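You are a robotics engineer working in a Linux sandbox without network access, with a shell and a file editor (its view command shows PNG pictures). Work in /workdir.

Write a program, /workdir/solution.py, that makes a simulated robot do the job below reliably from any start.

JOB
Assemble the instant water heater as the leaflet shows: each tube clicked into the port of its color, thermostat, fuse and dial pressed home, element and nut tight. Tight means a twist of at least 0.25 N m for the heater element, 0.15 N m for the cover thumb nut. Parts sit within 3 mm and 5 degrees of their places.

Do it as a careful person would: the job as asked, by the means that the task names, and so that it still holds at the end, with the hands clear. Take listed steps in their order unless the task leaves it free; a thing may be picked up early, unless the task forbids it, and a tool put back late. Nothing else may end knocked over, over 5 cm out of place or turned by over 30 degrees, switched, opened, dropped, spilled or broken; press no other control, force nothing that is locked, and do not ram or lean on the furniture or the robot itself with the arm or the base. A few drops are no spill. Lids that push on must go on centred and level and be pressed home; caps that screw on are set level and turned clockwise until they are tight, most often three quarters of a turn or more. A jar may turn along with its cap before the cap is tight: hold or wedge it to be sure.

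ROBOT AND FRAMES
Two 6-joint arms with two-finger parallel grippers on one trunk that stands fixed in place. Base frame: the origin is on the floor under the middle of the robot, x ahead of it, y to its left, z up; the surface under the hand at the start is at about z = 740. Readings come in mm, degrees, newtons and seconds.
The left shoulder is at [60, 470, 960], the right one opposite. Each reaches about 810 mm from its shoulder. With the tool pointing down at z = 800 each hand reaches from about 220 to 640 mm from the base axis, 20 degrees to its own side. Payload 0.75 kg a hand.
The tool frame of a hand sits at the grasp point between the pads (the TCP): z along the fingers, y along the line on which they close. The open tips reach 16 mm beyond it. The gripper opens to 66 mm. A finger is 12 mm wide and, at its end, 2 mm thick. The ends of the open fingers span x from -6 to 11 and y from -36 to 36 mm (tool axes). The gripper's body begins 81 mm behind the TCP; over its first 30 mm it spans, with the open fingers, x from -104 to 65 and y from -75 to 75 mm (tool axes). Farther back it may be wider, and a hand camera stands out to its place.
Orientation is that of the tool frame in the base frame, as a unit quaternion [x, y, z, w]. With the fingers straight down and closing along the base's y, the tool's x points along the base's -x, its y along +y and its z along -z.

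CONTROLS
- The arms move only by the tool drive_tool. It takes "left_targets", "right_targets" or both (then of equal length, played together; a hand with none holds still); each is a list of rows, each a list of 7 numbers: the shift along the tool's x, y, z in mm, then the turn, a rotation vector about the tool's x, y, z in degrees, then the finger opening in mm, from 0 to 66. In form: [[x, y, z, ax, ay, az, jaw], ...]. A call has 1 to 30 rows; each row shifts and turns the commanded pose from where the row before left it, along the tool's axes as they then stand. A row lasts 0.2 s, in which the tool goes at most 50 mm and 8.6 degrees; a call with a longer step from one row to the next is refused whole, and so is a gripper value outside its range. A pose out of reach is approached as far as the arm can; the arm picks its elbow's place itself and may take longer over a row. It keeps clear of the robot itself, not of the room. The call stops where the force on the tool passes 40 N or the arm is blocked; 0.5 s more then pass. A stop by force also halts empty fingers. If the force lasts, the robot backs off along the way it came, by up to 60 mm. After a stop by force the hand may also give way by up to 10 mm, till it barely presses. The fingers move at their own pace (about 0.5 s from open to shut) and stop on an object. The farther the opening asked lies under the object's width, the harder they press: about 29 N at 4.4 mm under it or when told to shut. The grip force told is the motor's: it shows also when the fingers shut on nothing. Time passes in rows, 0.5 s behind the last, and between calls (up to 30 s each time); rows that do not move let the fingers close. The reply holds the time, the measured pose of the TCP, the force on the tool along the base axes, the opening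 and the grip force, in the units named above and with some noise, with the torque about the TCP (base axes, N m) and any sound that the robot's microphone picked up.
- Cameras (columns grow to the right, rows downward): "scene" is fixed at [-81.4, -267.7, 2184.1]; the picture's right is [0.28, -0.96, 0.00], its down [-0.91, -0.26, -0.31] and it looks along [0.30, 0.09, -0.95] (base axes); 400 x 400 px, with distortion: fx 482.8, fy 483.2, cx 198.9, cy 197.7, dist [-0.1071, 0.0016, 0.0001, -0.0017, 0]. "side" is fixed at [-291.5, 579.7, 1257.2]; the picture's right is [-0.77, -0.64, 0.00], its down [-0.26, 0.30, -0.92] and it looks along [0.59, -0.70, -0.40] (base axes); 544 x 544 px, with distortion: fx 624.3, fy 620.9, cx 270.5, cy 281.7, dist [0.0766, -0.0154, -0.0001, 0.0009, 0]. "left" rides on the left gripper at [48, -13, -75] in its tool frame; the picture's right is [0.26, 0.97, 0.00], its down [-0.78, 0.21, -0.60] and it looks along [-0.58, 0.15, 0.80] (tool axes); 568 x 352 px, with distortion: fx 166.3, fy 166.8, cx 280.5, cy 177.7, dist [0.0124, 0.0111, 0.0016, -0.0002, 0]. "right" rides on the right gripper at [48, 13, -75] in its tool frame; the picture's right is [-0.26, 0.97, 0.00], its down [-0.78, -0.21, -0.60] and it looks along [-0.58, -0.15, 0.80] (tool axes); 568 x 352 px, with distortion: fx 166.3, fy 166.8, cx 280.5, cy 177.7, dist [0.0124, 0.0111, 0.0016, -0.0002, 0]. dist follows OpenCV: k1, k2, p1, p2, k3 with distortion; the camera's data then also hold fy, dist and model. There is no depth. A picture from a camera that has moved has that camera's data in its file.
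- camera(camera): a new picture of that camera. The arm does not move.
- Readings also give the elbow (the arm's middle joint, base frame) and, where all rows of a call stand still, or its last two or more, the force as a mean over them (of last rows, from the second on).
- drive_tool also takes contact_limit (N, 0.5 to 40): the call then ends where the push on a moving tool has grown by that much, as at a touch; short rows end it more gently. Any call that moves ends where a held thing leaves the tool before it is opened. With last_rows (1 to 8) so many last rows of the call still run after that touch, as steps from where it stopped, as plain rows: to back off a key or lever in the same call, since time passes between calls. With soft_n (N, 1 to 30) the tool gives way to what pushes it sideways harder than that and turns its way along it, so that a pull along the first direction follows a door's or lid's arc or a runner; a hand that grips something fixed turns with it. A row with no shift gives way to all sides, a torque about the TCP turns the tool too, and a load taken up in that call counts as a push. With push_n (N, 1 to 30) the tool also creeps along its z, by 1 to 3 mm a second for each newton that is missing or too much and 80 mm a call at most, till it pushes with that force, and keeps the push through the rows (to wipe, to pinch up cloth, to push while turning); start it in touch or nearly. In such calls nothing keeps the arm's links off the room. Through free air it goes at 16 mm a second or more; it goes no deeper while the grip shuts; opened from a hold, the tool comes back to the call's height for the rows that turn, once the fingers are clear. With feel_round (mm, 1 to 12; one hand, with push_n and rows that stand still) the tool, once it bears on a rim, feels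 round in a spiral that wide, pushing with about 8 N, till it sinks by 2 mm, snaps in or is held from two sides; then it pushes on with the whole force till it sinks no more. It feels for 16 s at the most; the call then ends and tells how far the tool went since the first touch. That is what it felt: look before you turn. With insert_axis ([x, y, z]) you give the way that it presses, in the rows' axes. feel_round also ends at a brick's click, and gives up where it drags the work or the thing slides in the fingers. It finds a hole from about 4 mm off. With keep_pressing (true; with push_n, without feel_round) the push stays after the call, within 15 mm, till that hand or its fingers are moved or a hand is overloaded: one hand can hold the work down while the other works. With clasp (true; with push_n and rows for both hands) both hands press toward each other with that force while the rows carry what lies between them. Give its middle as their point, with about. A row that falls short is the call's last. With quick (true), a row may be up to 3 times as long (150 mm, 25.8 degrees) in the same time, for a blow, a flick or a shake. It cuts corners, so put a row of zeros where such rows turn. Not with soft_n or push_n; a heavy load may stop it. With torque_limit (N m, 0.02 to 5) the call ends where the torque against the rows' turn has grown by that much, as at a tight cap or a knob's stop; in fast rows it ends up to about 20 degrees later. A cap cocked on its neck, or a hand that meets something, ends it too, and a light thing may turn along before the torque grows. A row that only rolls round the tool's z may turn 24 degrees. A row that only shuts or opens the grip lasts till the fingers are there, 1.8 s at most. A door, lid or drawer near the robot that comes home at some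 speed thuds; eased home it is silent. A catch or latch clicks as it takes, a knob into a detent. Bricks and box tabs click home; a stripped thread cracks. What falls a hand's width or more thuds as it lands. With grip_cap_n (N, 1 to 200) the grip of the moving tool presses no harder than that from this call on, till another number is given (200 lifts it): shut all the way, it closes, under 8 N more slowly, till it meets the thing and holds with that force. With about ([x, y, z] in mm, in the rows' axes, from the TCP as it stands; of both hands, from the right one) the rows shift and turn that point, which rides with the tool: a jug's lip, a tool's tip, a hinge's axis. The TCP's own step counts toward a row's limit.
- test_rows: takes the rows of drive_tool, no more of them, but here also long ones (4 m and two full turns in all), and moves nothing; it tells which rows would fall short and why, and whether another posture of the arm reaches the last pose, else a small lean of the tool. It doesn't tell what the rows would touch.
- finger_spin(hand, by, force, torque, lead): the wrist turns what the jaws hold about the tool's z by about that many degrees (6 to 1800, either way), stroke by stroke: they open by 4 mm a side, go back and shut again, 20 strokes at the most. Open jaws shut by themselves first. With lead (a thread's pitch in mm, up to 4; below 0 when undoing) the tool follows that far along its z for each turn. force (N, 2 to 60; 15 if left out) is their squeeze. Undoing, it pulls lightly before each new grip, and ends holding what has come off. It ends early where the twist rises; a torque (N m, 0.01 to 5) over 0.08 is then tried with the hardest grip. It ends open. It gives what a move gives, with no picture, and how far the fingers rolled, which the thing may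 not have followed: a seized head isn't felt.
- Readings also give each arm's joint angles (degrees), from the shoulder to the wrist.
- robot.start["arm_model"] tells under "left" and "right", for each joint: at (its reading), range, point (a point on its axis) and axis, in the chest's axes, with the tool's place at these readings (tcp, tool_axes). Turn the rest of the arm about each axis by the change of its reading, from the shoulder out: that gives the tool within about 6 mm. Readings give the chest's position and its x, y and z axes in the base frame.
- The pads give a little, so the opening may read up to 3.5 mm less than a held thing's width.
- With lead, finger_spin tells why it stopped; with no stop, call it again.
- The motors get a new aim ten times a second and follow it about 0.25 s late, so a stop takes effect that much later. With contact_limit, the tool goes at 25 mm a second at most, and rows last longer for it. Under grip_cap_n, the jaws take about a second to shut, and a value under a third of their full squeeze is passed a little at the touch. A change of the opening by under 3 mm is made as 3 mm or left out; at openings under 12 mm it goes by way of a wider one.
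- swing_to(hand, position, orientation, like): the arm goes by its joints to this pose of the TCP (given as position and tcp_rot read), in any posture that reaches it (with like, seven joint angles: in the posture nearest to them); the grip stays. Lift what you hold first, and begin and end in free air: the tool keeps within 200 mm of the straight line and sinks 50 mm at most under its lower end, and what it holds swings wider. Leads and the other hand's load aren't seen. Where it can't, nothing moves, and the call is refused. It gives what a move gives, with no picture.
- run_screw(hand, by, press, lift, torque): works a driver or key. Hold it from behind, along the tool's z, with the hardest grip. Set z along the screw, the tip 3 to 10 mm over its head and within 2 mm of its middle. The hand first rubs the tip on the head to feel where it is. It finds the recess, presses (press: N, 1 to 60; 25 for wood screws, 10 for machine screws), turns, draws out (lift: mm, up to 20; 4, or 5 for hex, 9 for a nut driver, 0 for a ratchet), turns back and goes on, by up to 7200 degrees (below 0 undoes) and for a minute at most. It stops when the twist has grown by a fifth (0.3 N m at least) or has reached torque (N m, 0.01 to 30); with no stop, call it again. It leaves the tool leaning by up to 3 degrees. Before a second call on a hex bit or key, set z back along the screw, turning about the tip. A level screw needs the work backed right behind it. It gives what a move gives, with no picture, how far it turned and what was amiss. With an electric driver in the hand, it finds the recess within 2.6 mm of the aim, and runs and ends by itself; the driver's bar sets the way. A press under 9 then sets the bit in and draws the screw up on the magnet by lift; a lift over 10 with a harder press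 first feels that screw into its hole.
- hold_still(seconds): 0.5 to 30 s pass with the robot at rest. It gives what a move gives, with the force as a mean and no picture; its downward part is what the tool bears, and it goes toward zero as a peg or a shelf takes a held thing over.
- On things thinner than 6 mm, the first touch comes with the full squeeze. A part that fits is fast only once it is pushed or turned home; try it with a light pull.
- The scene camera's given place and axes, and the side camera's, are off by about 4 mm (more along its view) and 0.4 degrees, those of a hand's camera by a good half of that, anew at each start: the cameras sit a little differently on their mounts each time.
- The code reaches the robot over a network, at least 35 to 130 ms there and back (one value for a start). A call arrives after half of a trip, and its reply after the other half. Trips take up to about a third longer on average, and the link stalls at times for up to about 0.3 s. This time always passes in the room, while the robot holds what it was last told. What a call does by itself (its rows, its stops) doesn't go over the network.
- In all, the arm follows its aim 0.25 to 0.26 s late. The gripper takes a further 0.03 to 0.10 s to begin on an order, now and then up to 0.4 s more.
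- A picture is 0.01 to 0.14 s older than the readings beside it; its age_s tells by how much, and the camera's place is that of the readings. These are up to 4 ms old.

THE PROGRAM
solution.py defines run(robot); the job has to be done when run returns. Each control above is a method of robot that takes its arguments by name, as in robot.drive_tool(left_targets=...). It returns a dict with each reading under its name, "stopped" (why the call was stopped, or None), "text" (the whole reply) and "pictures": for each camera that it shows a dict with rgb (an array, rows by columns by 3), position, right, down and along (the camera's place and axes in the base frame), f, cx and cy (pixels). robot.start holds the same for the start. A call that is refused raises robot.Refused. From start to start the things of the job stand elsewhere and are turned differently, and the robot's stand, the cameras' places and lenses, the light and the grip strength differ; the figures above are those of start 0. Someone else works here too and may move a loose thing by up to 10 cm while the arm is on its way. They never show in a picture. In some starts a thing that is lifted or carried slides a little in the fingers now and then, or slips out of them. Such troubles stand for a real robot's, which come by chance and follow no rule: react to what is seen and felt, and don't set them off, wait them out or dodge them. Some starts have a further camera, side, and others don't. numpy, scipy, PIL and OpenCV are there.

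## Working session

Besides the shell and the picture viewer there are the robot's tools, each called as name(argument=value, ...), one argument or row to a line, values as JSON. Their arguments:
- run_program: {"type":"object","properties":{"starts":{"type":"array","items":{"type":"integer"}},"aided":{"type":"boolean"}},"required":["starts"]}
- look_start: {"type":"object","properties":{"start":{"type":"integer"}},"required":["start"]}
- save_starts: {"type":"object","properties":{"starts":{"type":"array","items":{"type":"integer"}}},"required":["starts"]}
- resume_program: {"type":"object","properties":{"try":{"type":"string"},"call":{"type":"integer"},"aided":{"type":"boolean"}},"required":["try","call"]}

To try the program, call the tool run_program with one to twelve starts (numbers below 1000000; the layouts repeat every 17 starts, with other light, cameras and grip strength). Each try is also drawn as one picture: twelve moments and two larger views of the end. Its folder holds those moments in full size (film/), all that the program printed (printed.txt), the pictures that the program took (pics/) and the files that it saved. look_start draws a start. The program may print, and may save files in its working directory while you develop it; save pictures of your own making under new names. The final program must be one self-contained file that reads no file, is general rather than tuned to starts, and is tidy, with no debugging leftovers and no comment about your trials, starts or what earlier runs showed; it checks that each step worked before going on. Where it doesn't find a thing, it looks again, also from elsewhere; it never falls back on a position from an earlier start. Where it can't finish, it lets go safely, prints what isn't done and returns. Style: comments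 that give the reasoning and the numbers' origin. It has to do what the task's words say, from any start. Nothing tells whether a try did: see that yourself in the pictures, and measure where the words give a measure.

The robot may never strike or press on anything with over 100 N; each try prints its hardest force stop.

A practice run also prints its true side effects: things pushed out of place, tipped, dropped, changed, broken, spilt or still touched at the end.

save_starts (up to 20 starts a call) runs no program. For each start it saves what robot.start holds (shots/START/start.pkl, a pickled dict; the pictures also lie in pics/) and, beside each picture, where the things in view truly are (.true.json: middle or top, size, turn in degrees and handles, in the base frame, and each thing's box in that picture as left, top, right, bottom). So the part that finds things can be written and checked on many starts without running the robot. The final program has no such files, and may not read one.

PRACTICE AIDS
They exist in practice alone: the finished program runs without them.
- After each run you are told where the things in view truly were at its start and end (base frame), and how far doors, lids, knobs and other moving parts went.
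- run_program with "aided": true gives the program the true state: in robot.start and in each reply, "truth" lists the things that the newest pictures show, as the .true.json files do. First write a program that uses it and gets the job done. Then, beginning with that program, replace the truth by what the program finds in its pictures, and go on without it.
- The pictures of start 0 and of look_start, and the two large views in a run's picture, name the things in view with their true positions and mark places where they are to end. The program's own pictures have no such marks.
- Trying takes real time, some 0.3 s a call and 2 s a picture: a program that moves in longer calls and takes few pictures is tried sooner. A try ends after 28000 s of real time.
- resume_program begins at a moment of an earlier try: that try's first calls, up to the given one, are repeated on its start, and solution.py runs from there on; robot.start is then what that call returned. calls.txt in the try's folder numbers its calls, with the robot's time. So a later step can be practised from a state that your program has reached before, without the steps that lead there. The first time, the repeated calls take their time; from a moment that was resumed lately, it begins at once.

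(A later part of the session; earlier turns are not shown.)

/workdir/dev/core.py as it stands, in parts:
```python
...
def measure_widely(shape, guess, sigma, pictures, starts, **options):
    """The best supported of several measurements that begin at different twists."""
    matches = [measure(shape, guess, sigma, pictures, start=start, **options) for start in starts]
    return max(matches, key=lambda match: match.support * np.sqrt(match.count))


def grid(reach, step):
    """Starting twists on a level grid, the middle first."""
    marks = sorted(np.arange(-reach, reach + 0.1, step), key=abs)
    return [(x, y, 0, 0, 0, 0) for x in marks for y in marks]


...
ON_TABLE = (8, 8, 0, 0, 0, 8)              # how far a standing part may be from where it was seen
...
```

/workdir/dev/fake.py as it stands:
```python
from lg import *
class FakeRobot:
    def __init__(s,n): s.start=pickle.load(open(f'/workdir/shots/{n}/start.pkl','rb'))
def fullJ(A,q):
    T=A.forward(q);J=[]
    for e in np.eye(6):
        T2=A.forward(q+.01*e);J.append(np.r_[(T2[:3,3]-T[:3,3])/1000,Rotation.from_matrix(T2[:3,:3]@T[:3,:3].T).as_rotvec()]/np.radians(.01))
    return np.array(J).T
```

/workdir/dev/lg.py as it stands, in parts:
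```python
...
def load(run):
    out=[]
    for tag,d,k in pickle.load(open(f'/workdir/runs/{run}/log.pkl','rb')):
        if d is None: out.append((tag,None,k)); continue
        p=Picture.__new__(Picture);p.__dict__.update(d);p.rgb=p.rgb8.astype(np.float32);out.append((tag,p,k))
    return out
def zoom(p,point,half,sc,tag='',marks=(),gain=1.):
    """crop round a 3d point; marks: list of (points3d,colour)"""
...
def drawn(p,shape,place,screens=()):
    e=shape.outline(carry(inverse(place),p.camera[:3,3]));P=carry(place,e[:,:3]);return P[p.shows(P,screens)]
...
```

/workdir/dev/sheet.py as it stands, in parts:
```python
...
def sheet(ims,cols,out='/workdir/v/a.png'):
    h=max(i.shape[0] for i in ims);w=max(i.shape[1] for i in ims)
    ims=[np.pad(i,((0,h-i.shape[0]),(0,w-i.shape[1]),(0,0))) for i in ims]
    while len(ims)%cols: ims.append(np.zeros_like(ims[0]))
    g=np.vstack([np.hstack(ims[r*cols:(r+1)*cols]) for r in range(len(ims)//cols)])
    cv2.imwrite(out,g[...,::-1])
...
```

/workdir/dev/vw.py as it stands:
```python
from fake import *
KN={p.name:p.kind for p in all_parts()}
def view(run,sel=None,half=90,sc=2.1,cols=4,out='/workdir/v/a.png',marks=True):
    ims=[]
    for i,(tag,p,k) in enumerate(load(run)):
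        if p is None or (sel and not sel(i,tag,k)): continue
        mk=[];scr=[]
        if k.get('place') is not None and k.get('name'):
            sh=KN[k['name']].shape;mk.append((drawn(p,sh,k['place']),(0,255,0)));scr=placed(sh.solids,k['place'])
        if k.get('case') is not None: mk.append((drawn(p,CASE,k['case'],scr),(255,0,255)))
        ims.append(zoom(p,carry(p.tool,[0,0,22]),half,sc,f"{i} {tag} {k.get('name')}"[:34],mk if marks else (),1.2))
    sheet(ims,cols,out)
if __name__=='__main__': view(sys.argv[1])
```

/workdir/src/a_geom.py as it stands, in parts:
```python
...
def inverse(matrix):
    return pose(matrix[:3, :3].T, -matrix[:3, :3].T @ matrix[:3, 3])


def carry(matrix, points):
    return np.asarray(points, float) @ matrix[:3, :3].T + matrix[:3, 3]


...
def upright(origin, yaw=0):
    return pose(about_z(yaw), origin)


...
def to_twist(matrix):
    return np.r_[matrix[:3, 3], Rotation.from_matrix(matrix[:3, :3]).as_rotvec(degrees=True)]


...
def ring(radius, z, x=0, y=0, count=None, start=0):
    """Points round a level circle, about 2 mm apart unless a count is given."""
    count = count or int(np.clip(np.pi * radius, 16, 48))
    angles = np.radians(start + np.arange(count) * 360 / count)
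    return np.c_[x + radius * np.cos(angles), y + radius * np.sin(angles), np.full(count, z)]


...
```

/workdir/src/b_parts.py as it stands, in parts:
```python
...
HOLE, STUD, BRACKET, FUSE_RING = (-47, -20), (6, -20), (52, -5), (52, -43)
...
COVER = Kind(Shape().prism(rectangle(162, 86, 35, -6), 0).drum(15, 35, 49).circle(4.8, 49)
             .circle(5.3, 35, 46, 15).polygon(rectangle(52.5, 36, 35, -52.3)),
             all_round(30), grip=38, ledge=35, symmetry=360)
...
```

run_program(
  starts=[1,2,4,6,9,10,13,14],
  aided=true,
)

```text
start 1: the program ran to its end; ended at 88 s after 41 calls; force stops 0; side effects: none; picture: runs/024_start1/film.png
truly, at the start (base frame, mm): instant heater case middle [384.0, -59.0, 839.0], turned -64.0 degrees; heater gasket middle [292.0, 272.0, 748.0], turned -89.0 degrees; port collet middle [366.0, -287.0, 751.0], turned -98.0 degrees; port collet middle [356.0, -357.0, 751.0], turned -98.0 degrees; port collet middle [346.0, -426.0, 751.0], turned -98.0 degrees; wiring cover middle [482.0, 204.0, 768.0], turned -89.0 degrees; heater element middle [298.0, 132.0, 790.0], turned -89.0 degrees; thermostat middle [297.0, 202.0, 766.0], turned -89.0 degrees; thermal fuse middle [367.0, 272.0, 752.0], turned -89.0 degrees; cover thumb nut middle [284.0, -296.0, 750.0], turned -98.0 degrees; thermostat dial middle [270.0, -395.0, 751.0], turned -98.0 degrees; blue inlet tube middle [465.0, -302.0, 794.0], turned -98.0 degrees; white vent tube middle [455.0, -371.0, 794.0], turned -98.0 degrees; red outlet tube middle [445.0, -440.0, 794.0], turned -98.0 degrees; tube tray middle [376.0, -360.0, 757.0], turned -98.0 degrees; heater tray middle [397.0, 203.0, 778.0], turned -89.0 degrees
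truly, at the end (base frame, mm): instant heater case middle [384.0, -59.0, 839.0], turned -64.0 degrees; heater gasket middle [292.0, 272.0, 748.0], turned -89.0 degrees; port collet middle [366.0, -287.0, 751.0], turned -98.0 degrees; port collet middle [356.0, -357.0, 751.0], turned -98.0 degrees; port collet middle [346.0, -426.0, 751.0], turned -98.0 degrees; wiring cover middle [482.0, 204.0, 768.0], turned -89.0 degrees; heater element middle [298.0, 132.0, 790.0], turned -89.0 degrees; thermostat middle [297.0, 202.0, 766.0], turned -89.0 degrees; thermal fuse middle [367.0, 272.0, 752.0], turned -89.0 degrees; cover thumb nut middle [284.0, -296.0, 750.0], turned -98.0 degrees; thermostat dial middle [270.0, -395.0, 751.0], turned -98.0 degrees; blue inlet tube middle [465.0, -302.0, 794.0], turned -98.0 degrees; white vent tube middle [455.0, -371.0, 794.0], turned -98.0 degrees; red outlet tube middle [445.0, -440.0, 794.0], turned -98.0 degrees; tube tray middle [376.0, -360.0, 757.0], turned -98.0 degrees; heater tray middle [397.0, 203.0, 778.0], turned -89.0 degrees
   ! 88 the right upper arm leant on something, up to 43 N | hardest press of base, trunk or arm so far: 42 N | stopped in row 8 (right hand): the arm was blocked (upper arm on something outside); the commanded pose is now the measured one
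 1317, in run; 1407, in main; 789, in travel; 574, in travel; 538, in follow; 511, in send; <run_path>.Stopped: stopped in row 8 (right hand): the arm was blocked (upper arm on something outside); the commanded pose is now the measured one

start 2: the program ran to its end; ended at 331 s after 191 calls; force stops 0; side effects: inst cover is still touched; picture: runs/024_start2/film.png
truly, at the start (base frame, mm): instant heater case middle [415.0, -111.0, 839.0], turned 23.0 degrees; heater gasket middle [368.0, 210.0, 748.0], turned -85.0 degrees; port collet middle [413.0, -337.0, 751.0], turned -93.0 degrees; port collet middle [410.0, -407.0, 751.0], turned -93.0 degrees; port collet middle [407.0, -477.0, 751.0], turned -93.0 degrees; wiring cover middle [563.0, 157.0, 768.0], turned -85.0 degrees; heater element middle [385.0, 71.0, 790.0], turned -85.0 degrees; thermostat middle [379.0, 140.0, 766.0], turned -85.0 degrees; thermal fuse middle [443.0, 216.0, 752.0], turned -85.0 degrees; cover thumb nut middle [332.0, -353.0, 750.0], turned -93.0 degrees; thermostat dial middle [328.0, -453.0, 751.0], turned -93.0 degrees; blue inlet tube middle [513.0, -341.0, 794.0], turned -93.0 degrees; white vent tube middle [510.0, -411.0, 794.0], turned -93.0 degrees; red outlet tube middle [507.0, -481.0, 794.0], turned -93.0 degrees; tube tray middle [430.0, -408.0, 757.0], turned -93.0 degrees; heater tray middle [479.0, 149.0, 778.0], turned -85.0 degrees
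truly, at the end (base frame, mm): instant heater case middle [415.0, -111.0, 839.0], turned 23.0 degrees; heater gasket middle [380.0, -148.0, 884.0], turned -166.0 degrees; port collet middle [413.0, -337.0, 751.0], turned -93.0 degrees; port collet middle [410.0, -407.0, 751.0], turned -93.0 degrees; port collet middle [407.0, -477.0, 751.0], turned -93.0 degrees; wiring cover middle [101.0, -8.0, 857.0], turned -88.0 degrees; heater element middle [385.0, 71.0, 790.0], turned -85.0 degrees; thermostat middle [379.0, 140.0, 766.0], turned -85.0 degrees; thermal fuse middle [443.0, 216.0, 752.0], turned -85.0 degrees; cover thumb nut middle [332.0, -353.0, 750.0], turned -93.0 degrees; thermostat dial middle [328.0, -453.0, 751.0], turned -93.0 degrees; blue inlet tube middle [513.0, -341.0, 794.0], turned -93.0 degrees; white vent tube middle [510.0, -411.0, 794.0], turned -93.0 degrees; red outlet tube middle [507.0, -481.0, 794.0], turned -93.0 degrees; tube tray middle [430.0, -408.0, 757.0], turned -93.0 degrees; heater tray middle [479.0, 149.0, 778.0], turned -85.0 degrees
gas:r0+ 0.1

start 4: the program ran to its end; ended at 273 s after 155 calls; force stops 0; side effects: none; picture: runs/024_start4/film.png
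truly, at the start (base frame, mm): instant heater case middle [435.0, -65.0, 839.0], turned -61.0 degrees; heater gasket middle [332.0, 266.0, 748.0], turned -83.0 degrees; port collet middle [401.0, -258.0, 751.0], turned -87.0 degrees; port collet middle [405.0, -328.0, 751.0], turned -87.0 degrees; port collet middle [409.0, -398.0, 751.0], turned -87.0 degrees; wiring cover middle [529.0, 219.0, 768.0], turned -83.0 degrees; heater element middle [353.0, 127.0, 790.0], turned -83.0 degrees; thermostat middle [345.0, 197.0, 766.0], turned -83.0 degrees; thermal fuse middle [407.0, 275.0, 752.0], turned -83.0 degrees; cover thumb nut middle [322.0, -282.0, 750.0], turned -87.0 degrees; thermostat dial middle [328.0, -382.0, 751.0], turned -87.0 degrees; blue inlet tube middle [501.0, -253.0, 794.0], turned -87.0 degrees; white vent tube middle [505.0, -323.0, 794.0], turned -87.0 degrees; red outlet tube middle [509.0, -392.0, 794.0], turned -87.0 degrees; tube tray middle [425.0, -327.0, 757.0], turned -87.0 degrees; heater tray middle [445.0, 209.0, 778.0], turned -83.0 degrees
truly, at the end (base frame, mm): instant heater case middle [435.0, -65.0, 839.0], turned -61.0 degrees; heater gasket middle [394.0, -34.0, 883.0], turned -106.0 degrees; port collet middle [401.0, -258.0, 751.0], turned -87.0 degrees; port collet middle [405.0, -328.0, 751.0], turned -87.0 degrees; port collet middle [409.0, -398.0, 751.0], turned -87.0 degrees; wiring cover middle [529.0, 219.0, 768.0], turned -83.0 degrees; heater element middle [354.0, 127.0, 790.0], turned -83.0 degrees; thermostat middle [345.0, 197.0, 766.0], turned -83.0 degrees; thermal fuse middle [407.0, 274.0, 752.0], turned -83.0 degrees; cover thumb nut middle [322.0, -282.0, 750.0], turned -87.0 degrees;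 thermostat dial middle [328.0, -382.0, 751.0], turned -87.0 degrees; blue inlet tube middle [501.0, -253.0, 794.0], turned -87.0 degrees; white vent tube middle [505.0, -323.0, 794.0], turned -87.0 degrees; red outlet tube middle [509.0, -392.0, 794.0], turned -87.0 degrees; tube tray middle [425.0, -327.0, 757.0], turned -87.0 degrees; heater tray middle [445.0, 209.0, 778.0], turned -83.0 degrees
Trying again: the gasket is not seen in its seat.
   t 183 ['se', 'see_seated']
   now [395.0, -37.0, 884.0] [878.0, 890.0] -106.0 was [395. -32. 882.]
gas:r0+-+ 1.1

start 6: the program ran to its end; ended at 320 s after 180 calls; force stops 0; side effects: inst cover is still touched; picture: runs/024_start6/film.png
truly, at the start (base frame, mm): instant heater case middle [441.0, -134.0, 839.0], turned 115.0 degrees; heater gasket middle [374.0, 207.0, 748.0], turned -95.0 degrees; port collet middle [394.0, -357.0, 751.0], turned -88.0 degrees; port collet middle [396.0, -427.0, 751.0], turned -88.0 degrees; port collet middle [397.0, -497.0, 751.0], turned -88.0 degrees; wiring cover middle [558.0, 121.0, 768.0], turned -95.0 degrees; heater element middle [367.0, 67.0, 790.0], turned -95.0 degrees; thermostat middle [373.0, 137.0, 766.0], turned -95.0 degrees; thermal fuse middle [449.0, 201.0, 752.0], turned -95.0 degrees; cover thumb nut middle [314.0, -379.0, 750.0], turned -88.0 degrees; thermostat dial middle [317.0, -479.0, 751.0], turned -88.0 degrees; blue inlet tube middle [494.0, -354.0, 794.0], turned -88.0 degrees; white vent tube middle [496.0, -424.0, 794.0], turned -88.0 degrees; red outlet tube middle [497.0, -494.0, 794.0], turned -88.0 degrees; tube tray middle [416.0, -426.0, 757.0], turned -88.0 degrees
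truly, at the end (base frame, mm): instant heater case middle [441.0, -134.0, 839.0], turned 115.0 degrees; heater gasket middle [480.0, -169.0, 883.0], turned 168.0 degrees; port collet middle [394.0, -357.0, 751.0], turned -88.0 degrees; port collet middle [396.0, -427.0, 751.0], turned -88.0 degrees; port collet middle [397.0, -497.0, 751.0], turned -88.0 degrees; wiring cover middle [99.0, -11.0, 857.0], turned -89.0 degrees; heater element middle [367.0, 67.0, 790.0], turned -95.0 degrees; thermostat middle [373.0, 137.0, 766.0], turned -95.0 degrees; thermal fuse middle [449.0, 201.0, 752.0], turned -95.0 degrees; cover thumb nut middle [314.0, -379.0, 750.0], turned -88.0 degrees; thermostat dial middle [317.0, -479.0, 751.0], turned -88.0 degrees; blue inlet tube middle [494.0, -354.0, 794.0], turned -88.0 degrees; white vent tube middle [496.0, -424.0, 794.0], turned -88.0 degrees; red outlet tube middle [497.0, -494.0, 794.0], turned -88.0 degrees; tube tray middle [416.0, -426.0, 757.0], turned -88.0 degrees; heater tray middle [473.0, 129.0, 778.0], turned -95.0 degrees
gas:r0+ 0.1

start 9: the program ran to its end; ended at 437 s after 308 calls; force stops 0; side effects: none; picture: runs/024_start9/film.png
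truly, at the start (base frame, mm): instant heater case middle [435.0, -135.0, 839.0], turned -29.0 degrees; heater gasket middle [358.0, 210.0, 748.0], turned -88.0 degrees; port collet middle [401.0, -363.0, 751.0], turned -91.0 degrees; port collet middle [399.0, -433.0, 751.0], turned -91.0 degrees; port collet middle [397.0, -503.0, 751.0], turned -91.0 degrees; wiring cover middle [550.0, 145.0, 768.0], turned -88.0 degrees; heater element middle [367.0, 70.0, 790.0], turned -88.0 degrees; thermostat middle [365.0, 140.0, 766.0], turned -88.0 degrees; thermal fuse middle [433.0, 212.0, 752.0], turned -88.0 degrees; cover thumb nut middle [320.0, -381.0, 750.0], turned -91.0 degrees; thermostat dial middle [318.0, -481.0, 751.0], turned -91.0 degrees; blue inlet tube middle [501.0, -365.0, 794.0], turned -91.0 degrees; white vent tube middle [499.0, -435.0, 794.0], turned -91.0 degrees; red outlet tube middle [497.0, -505.0, 794.0], turned -91.0 degrees; heater tray middle [465.0, 143.0, 778.0], turned -88.0 degrees; tube tray middle [419.0, -433.0, 757.0], turned -91.0 degrees
truly, at the end (base frame, mm): instant heater case middle [435.0, -135.0, 839.0], turned -29.0 degrees; heater gasket middle [358.0, 210.0, 748.0], turned -88.0 degrees; port collet middle [401.0, -363.0, 751.0], turned -91.0 degrees; port collet middle [399.0, -433.0, 751.0], turned -91.0 degrees; port collet middle [397.0, -503.0, 751.0], turned -91.0 degrees; wiring cover middle [550.0, 145.0, 768.0], turned -88.0 degrees; heater element middle [367.0, 70.0, 790.0], turned -88.0 degrees; thermostat middle [365.0, 140.0, 766.0], turned -88.0 degrees; thermal fuse middle [433.0, 212.0, 752.0], turned -88.0 degrees; cover thumb nut middle [320.0, -381.0, 750.0], turned -91.0 degrees; thermostat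 dial middle [318.0, -481.0, 751.0], turned -91.0 degrees; blue inlet tube middle [501.0, -365.0, 794.0], turned -91.0 degrees; white vent tube middle [499.0, -435.0, 794.0], turned -91.0 degrees; red outlet tube middle [497.0, -505.0, 794.0], turned -91.0 degrees; heater tray middle [465.0, 143.0, 778.0], turned -88.0 degrees; tube tray middle [419.0, -433.0, 757.0], turned -91.0 degrees
t_aside', 'pick', 'straddle', 'ss', 'see_standing']
   now [550.0, 145.0, 768.0] [744.0, 793.0] -88.0 was [553. 131. 744.]
Trying again: the cover is not where it was seen.
   t 299 ['put_aside', 'pick', 'straddle', 'ss', 'see_standing']
   now [550.0, 145.0, 768.0] [744.0, 793.0] -88.0 was [553. 131. 744.]
Trying again: the cover is not where it was seen.
   t 311 ['fetch', 'persist', 'rest_cover', 'put_aside', 'pick', 'straddle', 'ss', 'see_standing']
   now [358.0, 210.0, 748.0] [744.0, 752.0] -88.0 was [362. 204. 744.]
Trying again: the cover is not where it was seen.
   t 325 ['put_aside', 'pick', 'straddle', 'ss', 'see_standing']
   now [550.0, 145.0, 768.0] [744.0, 793.0] -88.0 was [553. 131. 744.]
Trying again: the cover is not where it was seen.
   t 337 ['put_aside', 'pick', 'straddle', 'ss', 'see_standing']
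   now [550.0, 145.0, 768.0] [744.0, 793.0] -88.0 was [553. 131. 744.]
Trying again: the cover is not where it was seen.
   t 349 ['put_aside', 'pick', 'straddle', 'ss', 'see_standing']
   now [550.0, 145.0, 768.0] [744.0, 793.0] -88.0 was [553. 131. 744.]
Trying again: the cover is not where it was seen.
   t 362 ['put_aside', 'pick', 'straddle', 'ss', 'see_standing']
   now [550.0, 145.0, 768.0] [744.0, 793.0] -88.0 was [553. 131. 744.]
Trying again: the cover is not where it was seen.
   t 374 ['fetch', 'persist', 'rest_cover', 'put_aside', 'pick', 'straddle', 'ss', 'see_standing']
   now [358.0, 210.0, 748.0] [744.0, 752.0] -88.0 was [362. 204. 744.]
Trying again: the cover is not where it was seen.
   t 388 ['put_aside', 'pick', 'straddle', 'ss', 'see_standing']
   now [550.0, 145.0, 768.0] [744.0, 793.0] -88.0 was [553. 131. 744.]
Trying again: the cover is not where it was seen.
   t 400 ['put_aside', 'pick', 'straddle', 'ss', 'see_standing']
   now [550.0, 145.0, 768.0] [744.0, 793.0] -88.0 was [553. 131. 744.]
Trying again: the cover is not where it was seen.
   t 412 ['put_aside', 'pick', 'straddle', 'ss', 'see_standing']
   now [550.0, 145.0, 768.0] [744.0, 793.0] -88.0 was [553. 131. 744.]
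Trying again: the cover is not where it was seen.
   t 424 ['put_aside', 'pick', 'straddle', 'ss', 'see_standing']
   now [550.0, 145.0, 768.0] [744.0, 793.0] -88.0 was [553. 131. 744.]
 1317, in run; 1408, in main; 1250, in persist; 1212, in install; 1193, in fetch; 1250, in persist; 1205, in rest_cover; 1182, in put_aside; 918, in pick; 894, in straddle; 1343, in ss; 853, in see_standing; <run_path>.Trouble: the cover is not where it was seen

start 10: the program ran to its end; ended at 460 s after 283 calls; force stops 0; side effects: inst cover is still touched; picture: runs/024_start10/film.png
truly, at the start (base frame, mm): instant heater case middle [413.0, -127.0, 839.0], turned -114.0 degrees; heater gasket middle [310.0, 195.0, 748.0], turned -85.0 degrees; port collet middle [418.0, -331.0, 751.0], turned -90.0 degrees; port collet middle [418.0, -401.0, 751.0], turned -90.0 degrees; port collet middle [419.0, -471.0, 751.0], turned -90.0 degrees; wiring cover middle [505.0, 142.0, 768.0], turned -85.0 degrees; heater element middle [327.0, 56.0, 790.0], turned -85.0 degrees; thermostat middle [321.0, 126.0, 766.0], turned -85.0 degrees; thermal fuse middle [384.0, 202.0, 752.0], turned -85.0 degrees; cover thumb nut middle [338.0, -352.0, 750.0], turned -90.0 degrees; thermostat dial middle [339.0, -452.0, 751.0], turned -90.0 degrees; blue inlet tube middle [518.0, -330.0, 794.0], turned -90.0 degrees; white vent tube middle [518.0, -400.0, 794.0], turned -90.0 degrees; red outlet tube middle [519.0, -470.0, 794.0], turned -90.0 degrees; tube tray middle [438.0, -401.0, 757.0], turned -90.0 degrees; heater tray middle [420.0, 135.0, 778.0], turned -85.0 degrees
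truly, at the end (base frame, mm): instant heater case middle [413.0, -127.0, 839.0], turned -114.0 degrees; heater gasket middle [414.0, -76.0, 884.0], turned -178.0 degrees; port collet middle [418.0, -331.0, 751.0], turned -90.0 degrees; port collet middle [418.0, -401.0, 751.0], turned -90.0 degrees; port collet middle [419.0, -471.0, 751.0], turned -90.0 degrees; wiring cover middle [106.0, -13.0, 857.0], turned -90.0 degrees; heater element middle [327.0, 56.0, 790.0], turned -85.0 degrees; thermostat middle [321.0, 126.0, 766.0], turned -85.0 degrees; thermal fuse middle [384.0, 202.0, 752.0], turned -85.0 degrees; cover thumb nut middle [338.0, -352.0, 750.0], turned -90.0 degrees; thermostat dial middle [339.0, -452.0, 751.0], turned -90.0 degrees; blue inlet tube middle [518.0, -330.0, 794.0], turned -90.0 degrees; white vent tube middle [518.0, -400.0, 794.0], turned -90.0 degrees; red outlet tube middle [519.0, -470.0, 794.0], turned -90.0 degrees; tube tray middle [438.0, -401.0, 757.0], turned -90.0 degrees; heater tray middle [420.0, 134.0, 778.0], turned -85.0 degrees
Trying again: the cover is not where it was seen.
   t 138 ['put_aside', 'pick', 'straddle', 'ss', 'see_standing']
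   now [505.0, 142.0, 768.0] [744.0, 793.0] -85.0 was [509. 133. 744.]
Trying again: the fingers shut to 8 mm on the gasket.
   t 302 ['fetch', 'pick']
   now [107.0, 33.0, 872.0] [868.0, 876.0] -134.0 was [108.  33. 870.]
Trying again: the fingers shut to 8 mm on the gasket.
   t 329 ['fetch', 'pick']
   now [107.0, 33.0, 872.0] [868.0, 876.0] -133.0 was [110.  33. 870.]
Trying again: the fingers shut to 8 mm on the gasket.
   t 357 ['fetch', 'pick']
   now [108.0, 32.0, 872.0] [868.0, 876.0] -134.0 was [111.  32. 870.]
Trying again: the fingers shut to 8 mm on the gasket.
   t 390 ['fetch', 'pick']
   now [109.0, 33.0, 872.0] [868.0, 876.0] -138.0 was [112.  31. 870.]
gas:r0+ -0.2

start 13: the program ran to its end; ended at 212 s after 112 calls; force stops 0; side effects: none; picture: runs/024_start13/film.png
truly, at the start (base frame, mm): instant heater case middle [359.0, -79.0, 839.0], turned -97.0 degrees; heater gasket middle [333.0, 235.0, 748.0], turned -84.0 degrees; port collet middle [422.0, -287.0, 751.0], turned -89.0 degrees; port collet middle [423.0, -357.0, 751.0], turned -89.0 degrees; port collet middle [424.0, -427.0, 751.0], turned -89.0 degrees; wiring cover middle [529.0, 187.0, 768.0], turned -84.0 degrees; heater element middle [353.0, 97.0, 790.0], turned -84.0 degrees; thermostat middle [345.0, 166.0, 766.0], turned -84.0 degrees; thermal fuse middle [407.0, 244.0, 752.0], turned -84.0 degrees; cover thumb nut middle [342.0, -308.0, 750.0], turned -89.0 degrees; thermostat dial middle [344.0, -408.0, 751.0], turned -89.0 degrees; blue inlet tube middle [522.0, -285.0, 794.0], turned -89.0 degrees; white vent tube middle [523.0, -355.0, 794.0], turned -89.0 degrees; red outlet tube middle [524.0, -425.0, 794.0], turned -89.0 degrees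; tube tray middle [443.0, -356.0, 757.0], turned -89.0 degrees; heater tray middle [445.0, 177.0, 778.0], turned -84.0 degrees
truly, at the end (base frame, mm): instant heater case middle [359.0, -79.0, 839.0], turned -97.0 degrees; heater gasket middle [345.0, -30.0, 883.0], turned -143.0 degrees; port collet middle [422.0, -287.0, 751.0], turned -89.0 degrees; port collet middle [423.0, -357.0, 751.0], turned -89.0 degrees; port collet middle [424.0, -427.0, 751.0], turned -89.0 degrees; wiring cover middle [529.0, 187.0, 768.0], turned -83.0 degrees; heater element middle [353.0, 97.0, 790.0], turned -83.0 degrees; thermostat middle [345.0, 166.0, 766.0], turned -83.0 degrees; thermal fuse middle [407.0, 244.0, 752.0], turned -83.0 degrees; cover thumb nut middle [342.0, -308.0, 750.0], turned -89.0 degrees; thermostat dial middle [344.0, -408.0, 751.0], turned -89.0 degrees; blue inlet tube middle [522.0, -285.0, 794.0], turned -89.0 degrees; white vent tube middle [523.0, -355.0, 794.0], turned -89.0 degrees; red outlet tube middle [524.0, -425.0, 794.0], turned -89.0 degrees; tube tray middle [443.0, -356.0, 757.0], turned -89.0 degrees; heater tray middle [445.0, 177.0, 778.0], turned -83.0 degrees
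Trying again: the gasket stands 1.7 mm high.
   t 192 []
Trying again: the gasket stands 1.7 mm high.
   t 197 []
Trying again: the gasket stands 1.7 mm high.
   t 202 []
Trying again: the gasket stands 1.7 mm high.
   t 207 []
 1317, in run; 1408, in main; 1250, in persist; 1225, in install; <run_path>.Trouble: the gasket stands 1.7 mm high

start 14: the program ran to its end; ended at 313 s after 186 calls; force stops 0; side effects: inst gasket is still touched; inst cover is still touched; picture: runs/024_start14/film.png
truly, at the start (base frame, mm): instant heater case middle [421.0, -114.0, 839.0], turned -105.0 degrees; heater gasket middle [306.0, 234.0, 748.0], turned -90.0 degrees; port collet middle [412.0, -371.0, 751.0], turned -90.0 degrees; port collet middle [412.0, -441.0, 751.0], turned -90.0 degrees; port collet middle [412.0, -511.0, 751.0], turned -90.0 degrees; wiring cover middle [498.0, 149.0, 768.0], turned -80.0 degrees; heater element middle [312.0, 94.0, 790.0], turned -90.0 degrees; thermostat middle [311.0, 164.0, 766.0], turned -90.0 degrees; thermal fuse middle [381.0, 234.0, 752.0], turned -90.0 degrees; cover thumb nut middle [332.0, -391.0, 750.0], turned -90.0 degrees; thermostat dial middle [332.0, -491.0, 751.0], turned -90.0 degrees; blue inlet tube middle [512.0, -370.0, 794.0], turned -90.0 degrees; white vent tube middle [512.0, -440.0, 794.0], turned -90.0 degrees; red outlet tube middle [512.0, -510.0, 794.0], turned -90.0 degrees; tube tray middle [432.0, -441.0, 757.0], turned -90.0 degrees; heater tray middle [411.0, 164.0, 778.0], turned -90.0 degrees
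truly, at the end (base frame, mm): instant heater case middle [421.0, -114.0, 839.0], turned -105.0 degrees; heater gasket middle [309.0, 223.0, 748.0], turned -83.0 degrees; port collet middle [412.0, -371.0, 751.0], turned -90.0 degrees; port collet middle [412.0, -441.0, 751.0], turned -90.0 degrees; port collet middle [412.0, -511.0, 751.0], turned -90.0 degrees; wiring cover middle [125.0, -19.0, 857.0], turned -93.0 degrees; heater element middle [312.0, 93.0, 790.0], turned -90.0 degrees; thermostat middle [311.0, 163.0, 766.0], turned -90.0 degrees; thermal fuse middle [381.0, 234.0, 752.0], turned -90.0 degrees; cover thumb nut middle [332.0, -391.0, 750.0], turned -90.0 degrees; thermostat dial middle [332.0, -491.0, 751.0], turned -90.0 degrees; blue inlet tube middle [512.0, -370.0, 794.0], turned -90.0 degrees; white vent tube middle [512.0, -440.0, 794.0], turned -90.0 degrees; red outlet tube middle [512.0, -510.0, 794.0], turned -90.0 degrees; heater tray middle [411.0, 164.0, 778.0], turned -90.0 degrees; tube tray middle [432.0, -441.0, 757.0], turned -90.0 degrees
Trying again: the fingers shut to 8 mm on the gasket.
   t 201 ['fetch', 'put_aside', 'pick']
   now [306.0, 231.0, 748.0] [744.0, 752.0] -91.0 was [288. 239. 745.]
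Trying again: the fingers shut to 8 mm on the gasket.
   t 229 ['fetch', 'put_aside', 'pick']
   now [306.0, 228.0, 748.0] [744.0, 752.0] -90.0 was [288. 236. 745.]
Trying again: the fingers shut to 8 mm on the gasket.
   t 259 ['fetch', 'put_aside', 'pick']
   now [306.0, 227.0, 748.0] [744.0, 752.0] -88.0 was [287. 233. 745.]
Trying again: the fingers shut to 8 mm on the gasket.
   t 287 ['fetch', 'put_aside', 'pick']
   now [307.0, 225.0, 748.0] [744.0, 752.0] -85.0 was [288. 232. 745.]
 1317, in run; 1408, in main; 1250, in persist; 1212, in install; 1195, in fetch; 1182, in put_aside; 920, in pick; <run_path>.Trouble: the fingers shut to 8 mm on the gasket
```

```bash
cd /workdir; ls -la --time-style=full-iso runs/024_start*/log.pkl
```

```text
-rw-r--r-- 1 agent agent  1108148 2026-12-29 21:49:02.575265786 +0000 runs/024_start1/log.pkl
-rw-r--r-- 1 agent agent 19807121 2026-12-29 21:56:14.895284021 +0000 runs/024_start10/log.pkl
-rw-r--r-- 1 agent agent  7776207 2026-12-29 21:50:41.835269973 +0000 runs/024_start13/log.pkl
-rw-r--r-- 1 agent agent 13237609 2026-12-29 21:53:23.239276780 +0000 runs/024_start14/log.pkl
-rw-r--r-- 1 agent agent 14337080 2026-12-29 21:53:45.119277703 +0000 runs/024_start2/log.pkl
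-rw-r--r-- 1 agent agent 13705066 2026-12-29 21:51:55.047273061 +0000 runs/024_start4/log.pkl
-rw-r--r-- 1 agent agent 14328200 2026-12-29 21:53:30.171277073 +0000 runs/024_start6/log.pkl
-rw-r--r-- 1 agent agent 19889436 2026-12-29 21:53:44.695277685 +0000 runs/024_start9/log.pkl
```

```bash
cd /workdir/dev; python3 - <<'E'
from vw import *
ims=[]
for n in (2,4,6,9,10,13,14):
    L=load(f'024_start{n}')
    k=[k for t,p,k in L if t=='scene'][0]
    print(n,to_twist(inverse(upright(k['case'][:3,3]))@k['W']@upright(k['case'][:3,3])).round(1),[(k['side'][0],round(k['open'],1)) for t,p,k in L if t=='grip' and k['open']<12])
    sel=[(i,t,p,k) for i,(t,p,k) in enumerate(L) if p is not None and ((t=='lost') or (t in('seated','unseated') and n in(4,13,2)))]
    for i,t,p,k in sel[:2]:
        mk=[(drawn(p,KN[k['name']].shape,k['place']),(0,255,0))]
        ims.append(zoom(p,carry(p.tool,[0,0,22]) if t=='lost' else k['place'][:3,3],150 if t=='lost' else 50,1.2 if t=='lost' else 3.6,f'{n} {i} {t}',mk,1.2))
sheet(ims,4,'/workdir/v/a.png')
L=load('024_start1');print(L[-1][2]['q'],L[-1][2]['goal'],L[-1][2]['tool'][:3,3])
E
```

```text
2 [  6.7 -12.1   0.    0.    0.   -1.5] [('l', 7.4), ('r', 7.4)]
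4 [-0.3  3.2  0.   0.   0.   0.9] [('l', 7.3), ('r', 7.3)]
6 [11.1 -6.   0.   0.   0.  -0.3] [('l', 7.3), ('r', 7.3)]
9 [ 0.3 -7.   0.   0.   0.  -0.5] []
10 [ 1.7 -2.1  0.   0.   0.  -0.5] [('l', 7.3), ('r', 7.7), ('r', 7.7), ('r', 7.7), ('r', 7.7), ('r', 7.3)]
13 [ 5.2 -4.9  0.   0.   0.  -0.8] [('l', 7.0)]
14 [-13.3   7.5   0.    0.    0.    0.9] [('l', 7.5), ('l', 7.5), ('l', 7.5), ('l', 7.5), ('l', 7.5)]
[ 17.93 -20.07 131.14   2.3   74.02   2.23] [ 18.4  -24.12 131.71   2.4   73.65   2.21] [ 269.41 -402.61  956.33]
```

View /workdir/v/a.png

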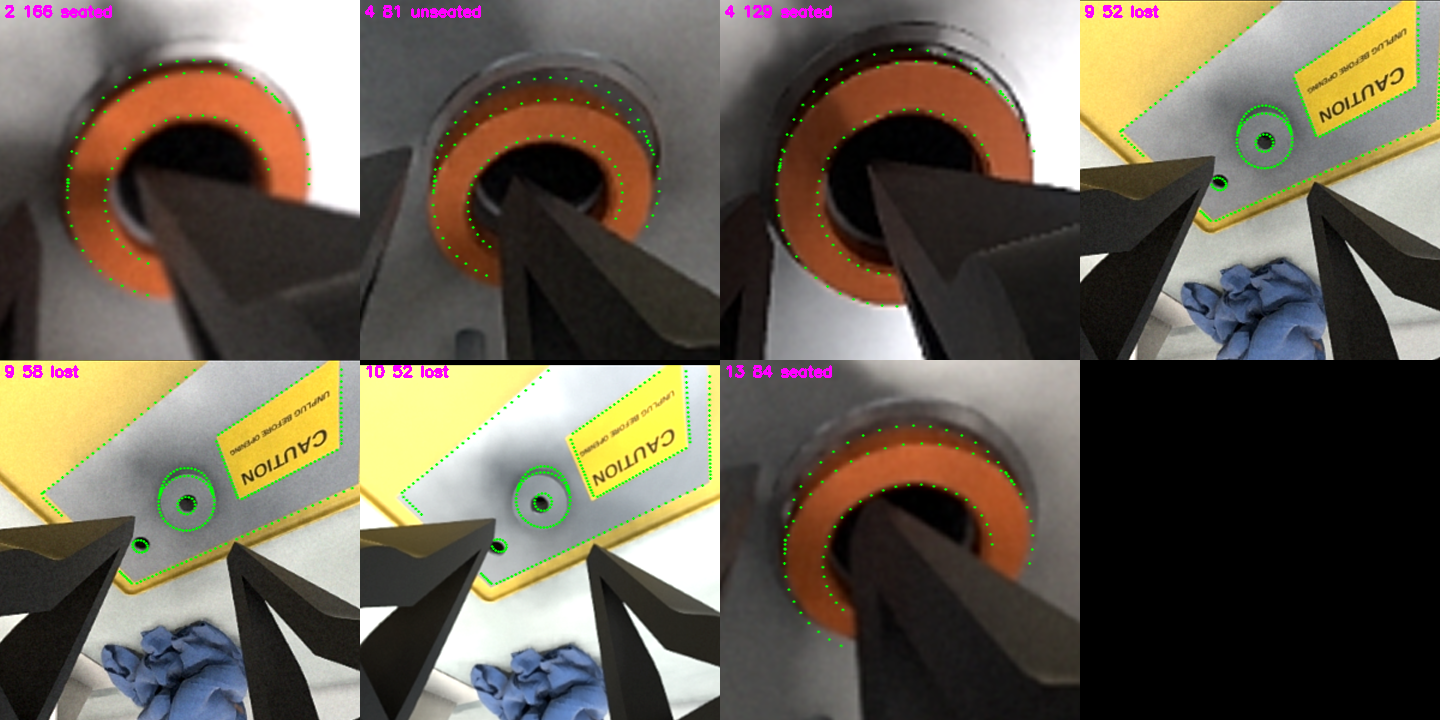

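```bash
cd /workdir/dev; python3 - <<'E'
from vw import *
L=load('023_start3');ims=[]
for i in (107,192):
    t,p,k=L[i];c=k['case']
    for mk in ([],[(carry(c,ring(22,0,*HOLE)),(0,255,0)),(carry(c,ring(22,3,*HOLE)),(255,0,0)),(carry(c,ring(24,3,*HOLE)),(0,0,255))]):
        ims.append(zoom(p,carry(c,[*HOLE,0]),45,4,'',mk,1.2))
sheet(ims,4,'/workdir/v/a.png')
for n in (9,10):
    for t,p,k in [x for x in load(f'024_start{n}') if x[0]=='lost'][:2]:
        for sg in (ON_TABLE,(8,8,2,1,1,8),(8,8,5,2,2,8)):
            m=measure_widely(COVER.shape,k['place'],sg,[p],grid(8,4));print(n,sg,round(m.support,2),m.count,to_twist(inverse(k['place'])@m.place))
E
```

```text
9 (8, 8, 0, 0, 0, 8) 0.43 298 [-0.86 -0.05 -0.   -0.   -0.    0.1 ]
9 (8, 8, 2, 1, 1, 8) 0.89 303 [-0.62  0.46 -2.46  0.09  0.   -0.38]
9 (8, 8, 5, 2, 2, 8) 0.9 303 [-0.63  0.48 -2.47  0.11  0.01 -0.39]
9 (8, 8, 0, 0, 0, 8) 0.39 302 [-1.   -0.08 -0.   -0.   -0.    0.15]
9 (8, 8, 2, 1, 1, 8) 0.94 305 [-0.7   0.47 -2.58  0.07 -0.02 -0.41]
9 (8, 8, 5, 2, 2, 8) 0.94 305 [-0.7   0.48 -2.59  0.08 -0.02 -0.41]
10 (8, 8, 0, 0, 0, 8) 0.54 295 [ 2.31  0.1   0.    0.    0.   -0.18]
10 (8, 8, 2, 1, 1, 8) 0.89 293 [ 2.05 -0.56  2.45 -0.22  0.14  0.4 ]
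10 (8, 8, 5, 2, 2, 8) 0.89 293 [ 2.05 -0.57  2.46 -0.24  0.14  0.4 ]
```

View /workdir/v/a.png

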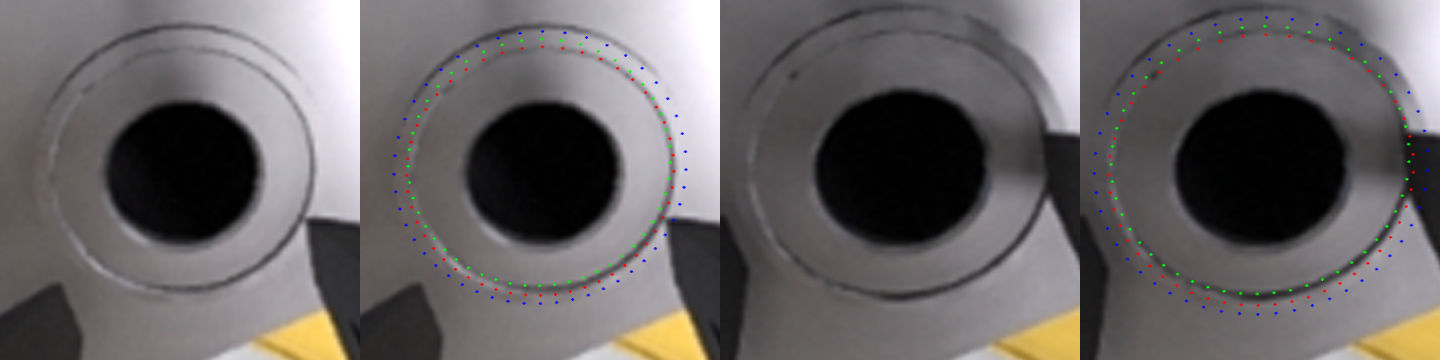

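```bash
cd /workdir/dev; python3 - <<'E'
from vw import *
ims=[]
for n,idx in ((2,(0,1,3,4,5,8)),(10,(0,2,4,5,6,8))):
    O=[p for t,p,k in load(f'024_start{n}') if t=='over']
    ims+=[O[i].rgb8[:300] for i in idx]
sheet(ims,3,'/workdir/v/a.png')
E
```

```text
(no output)
```

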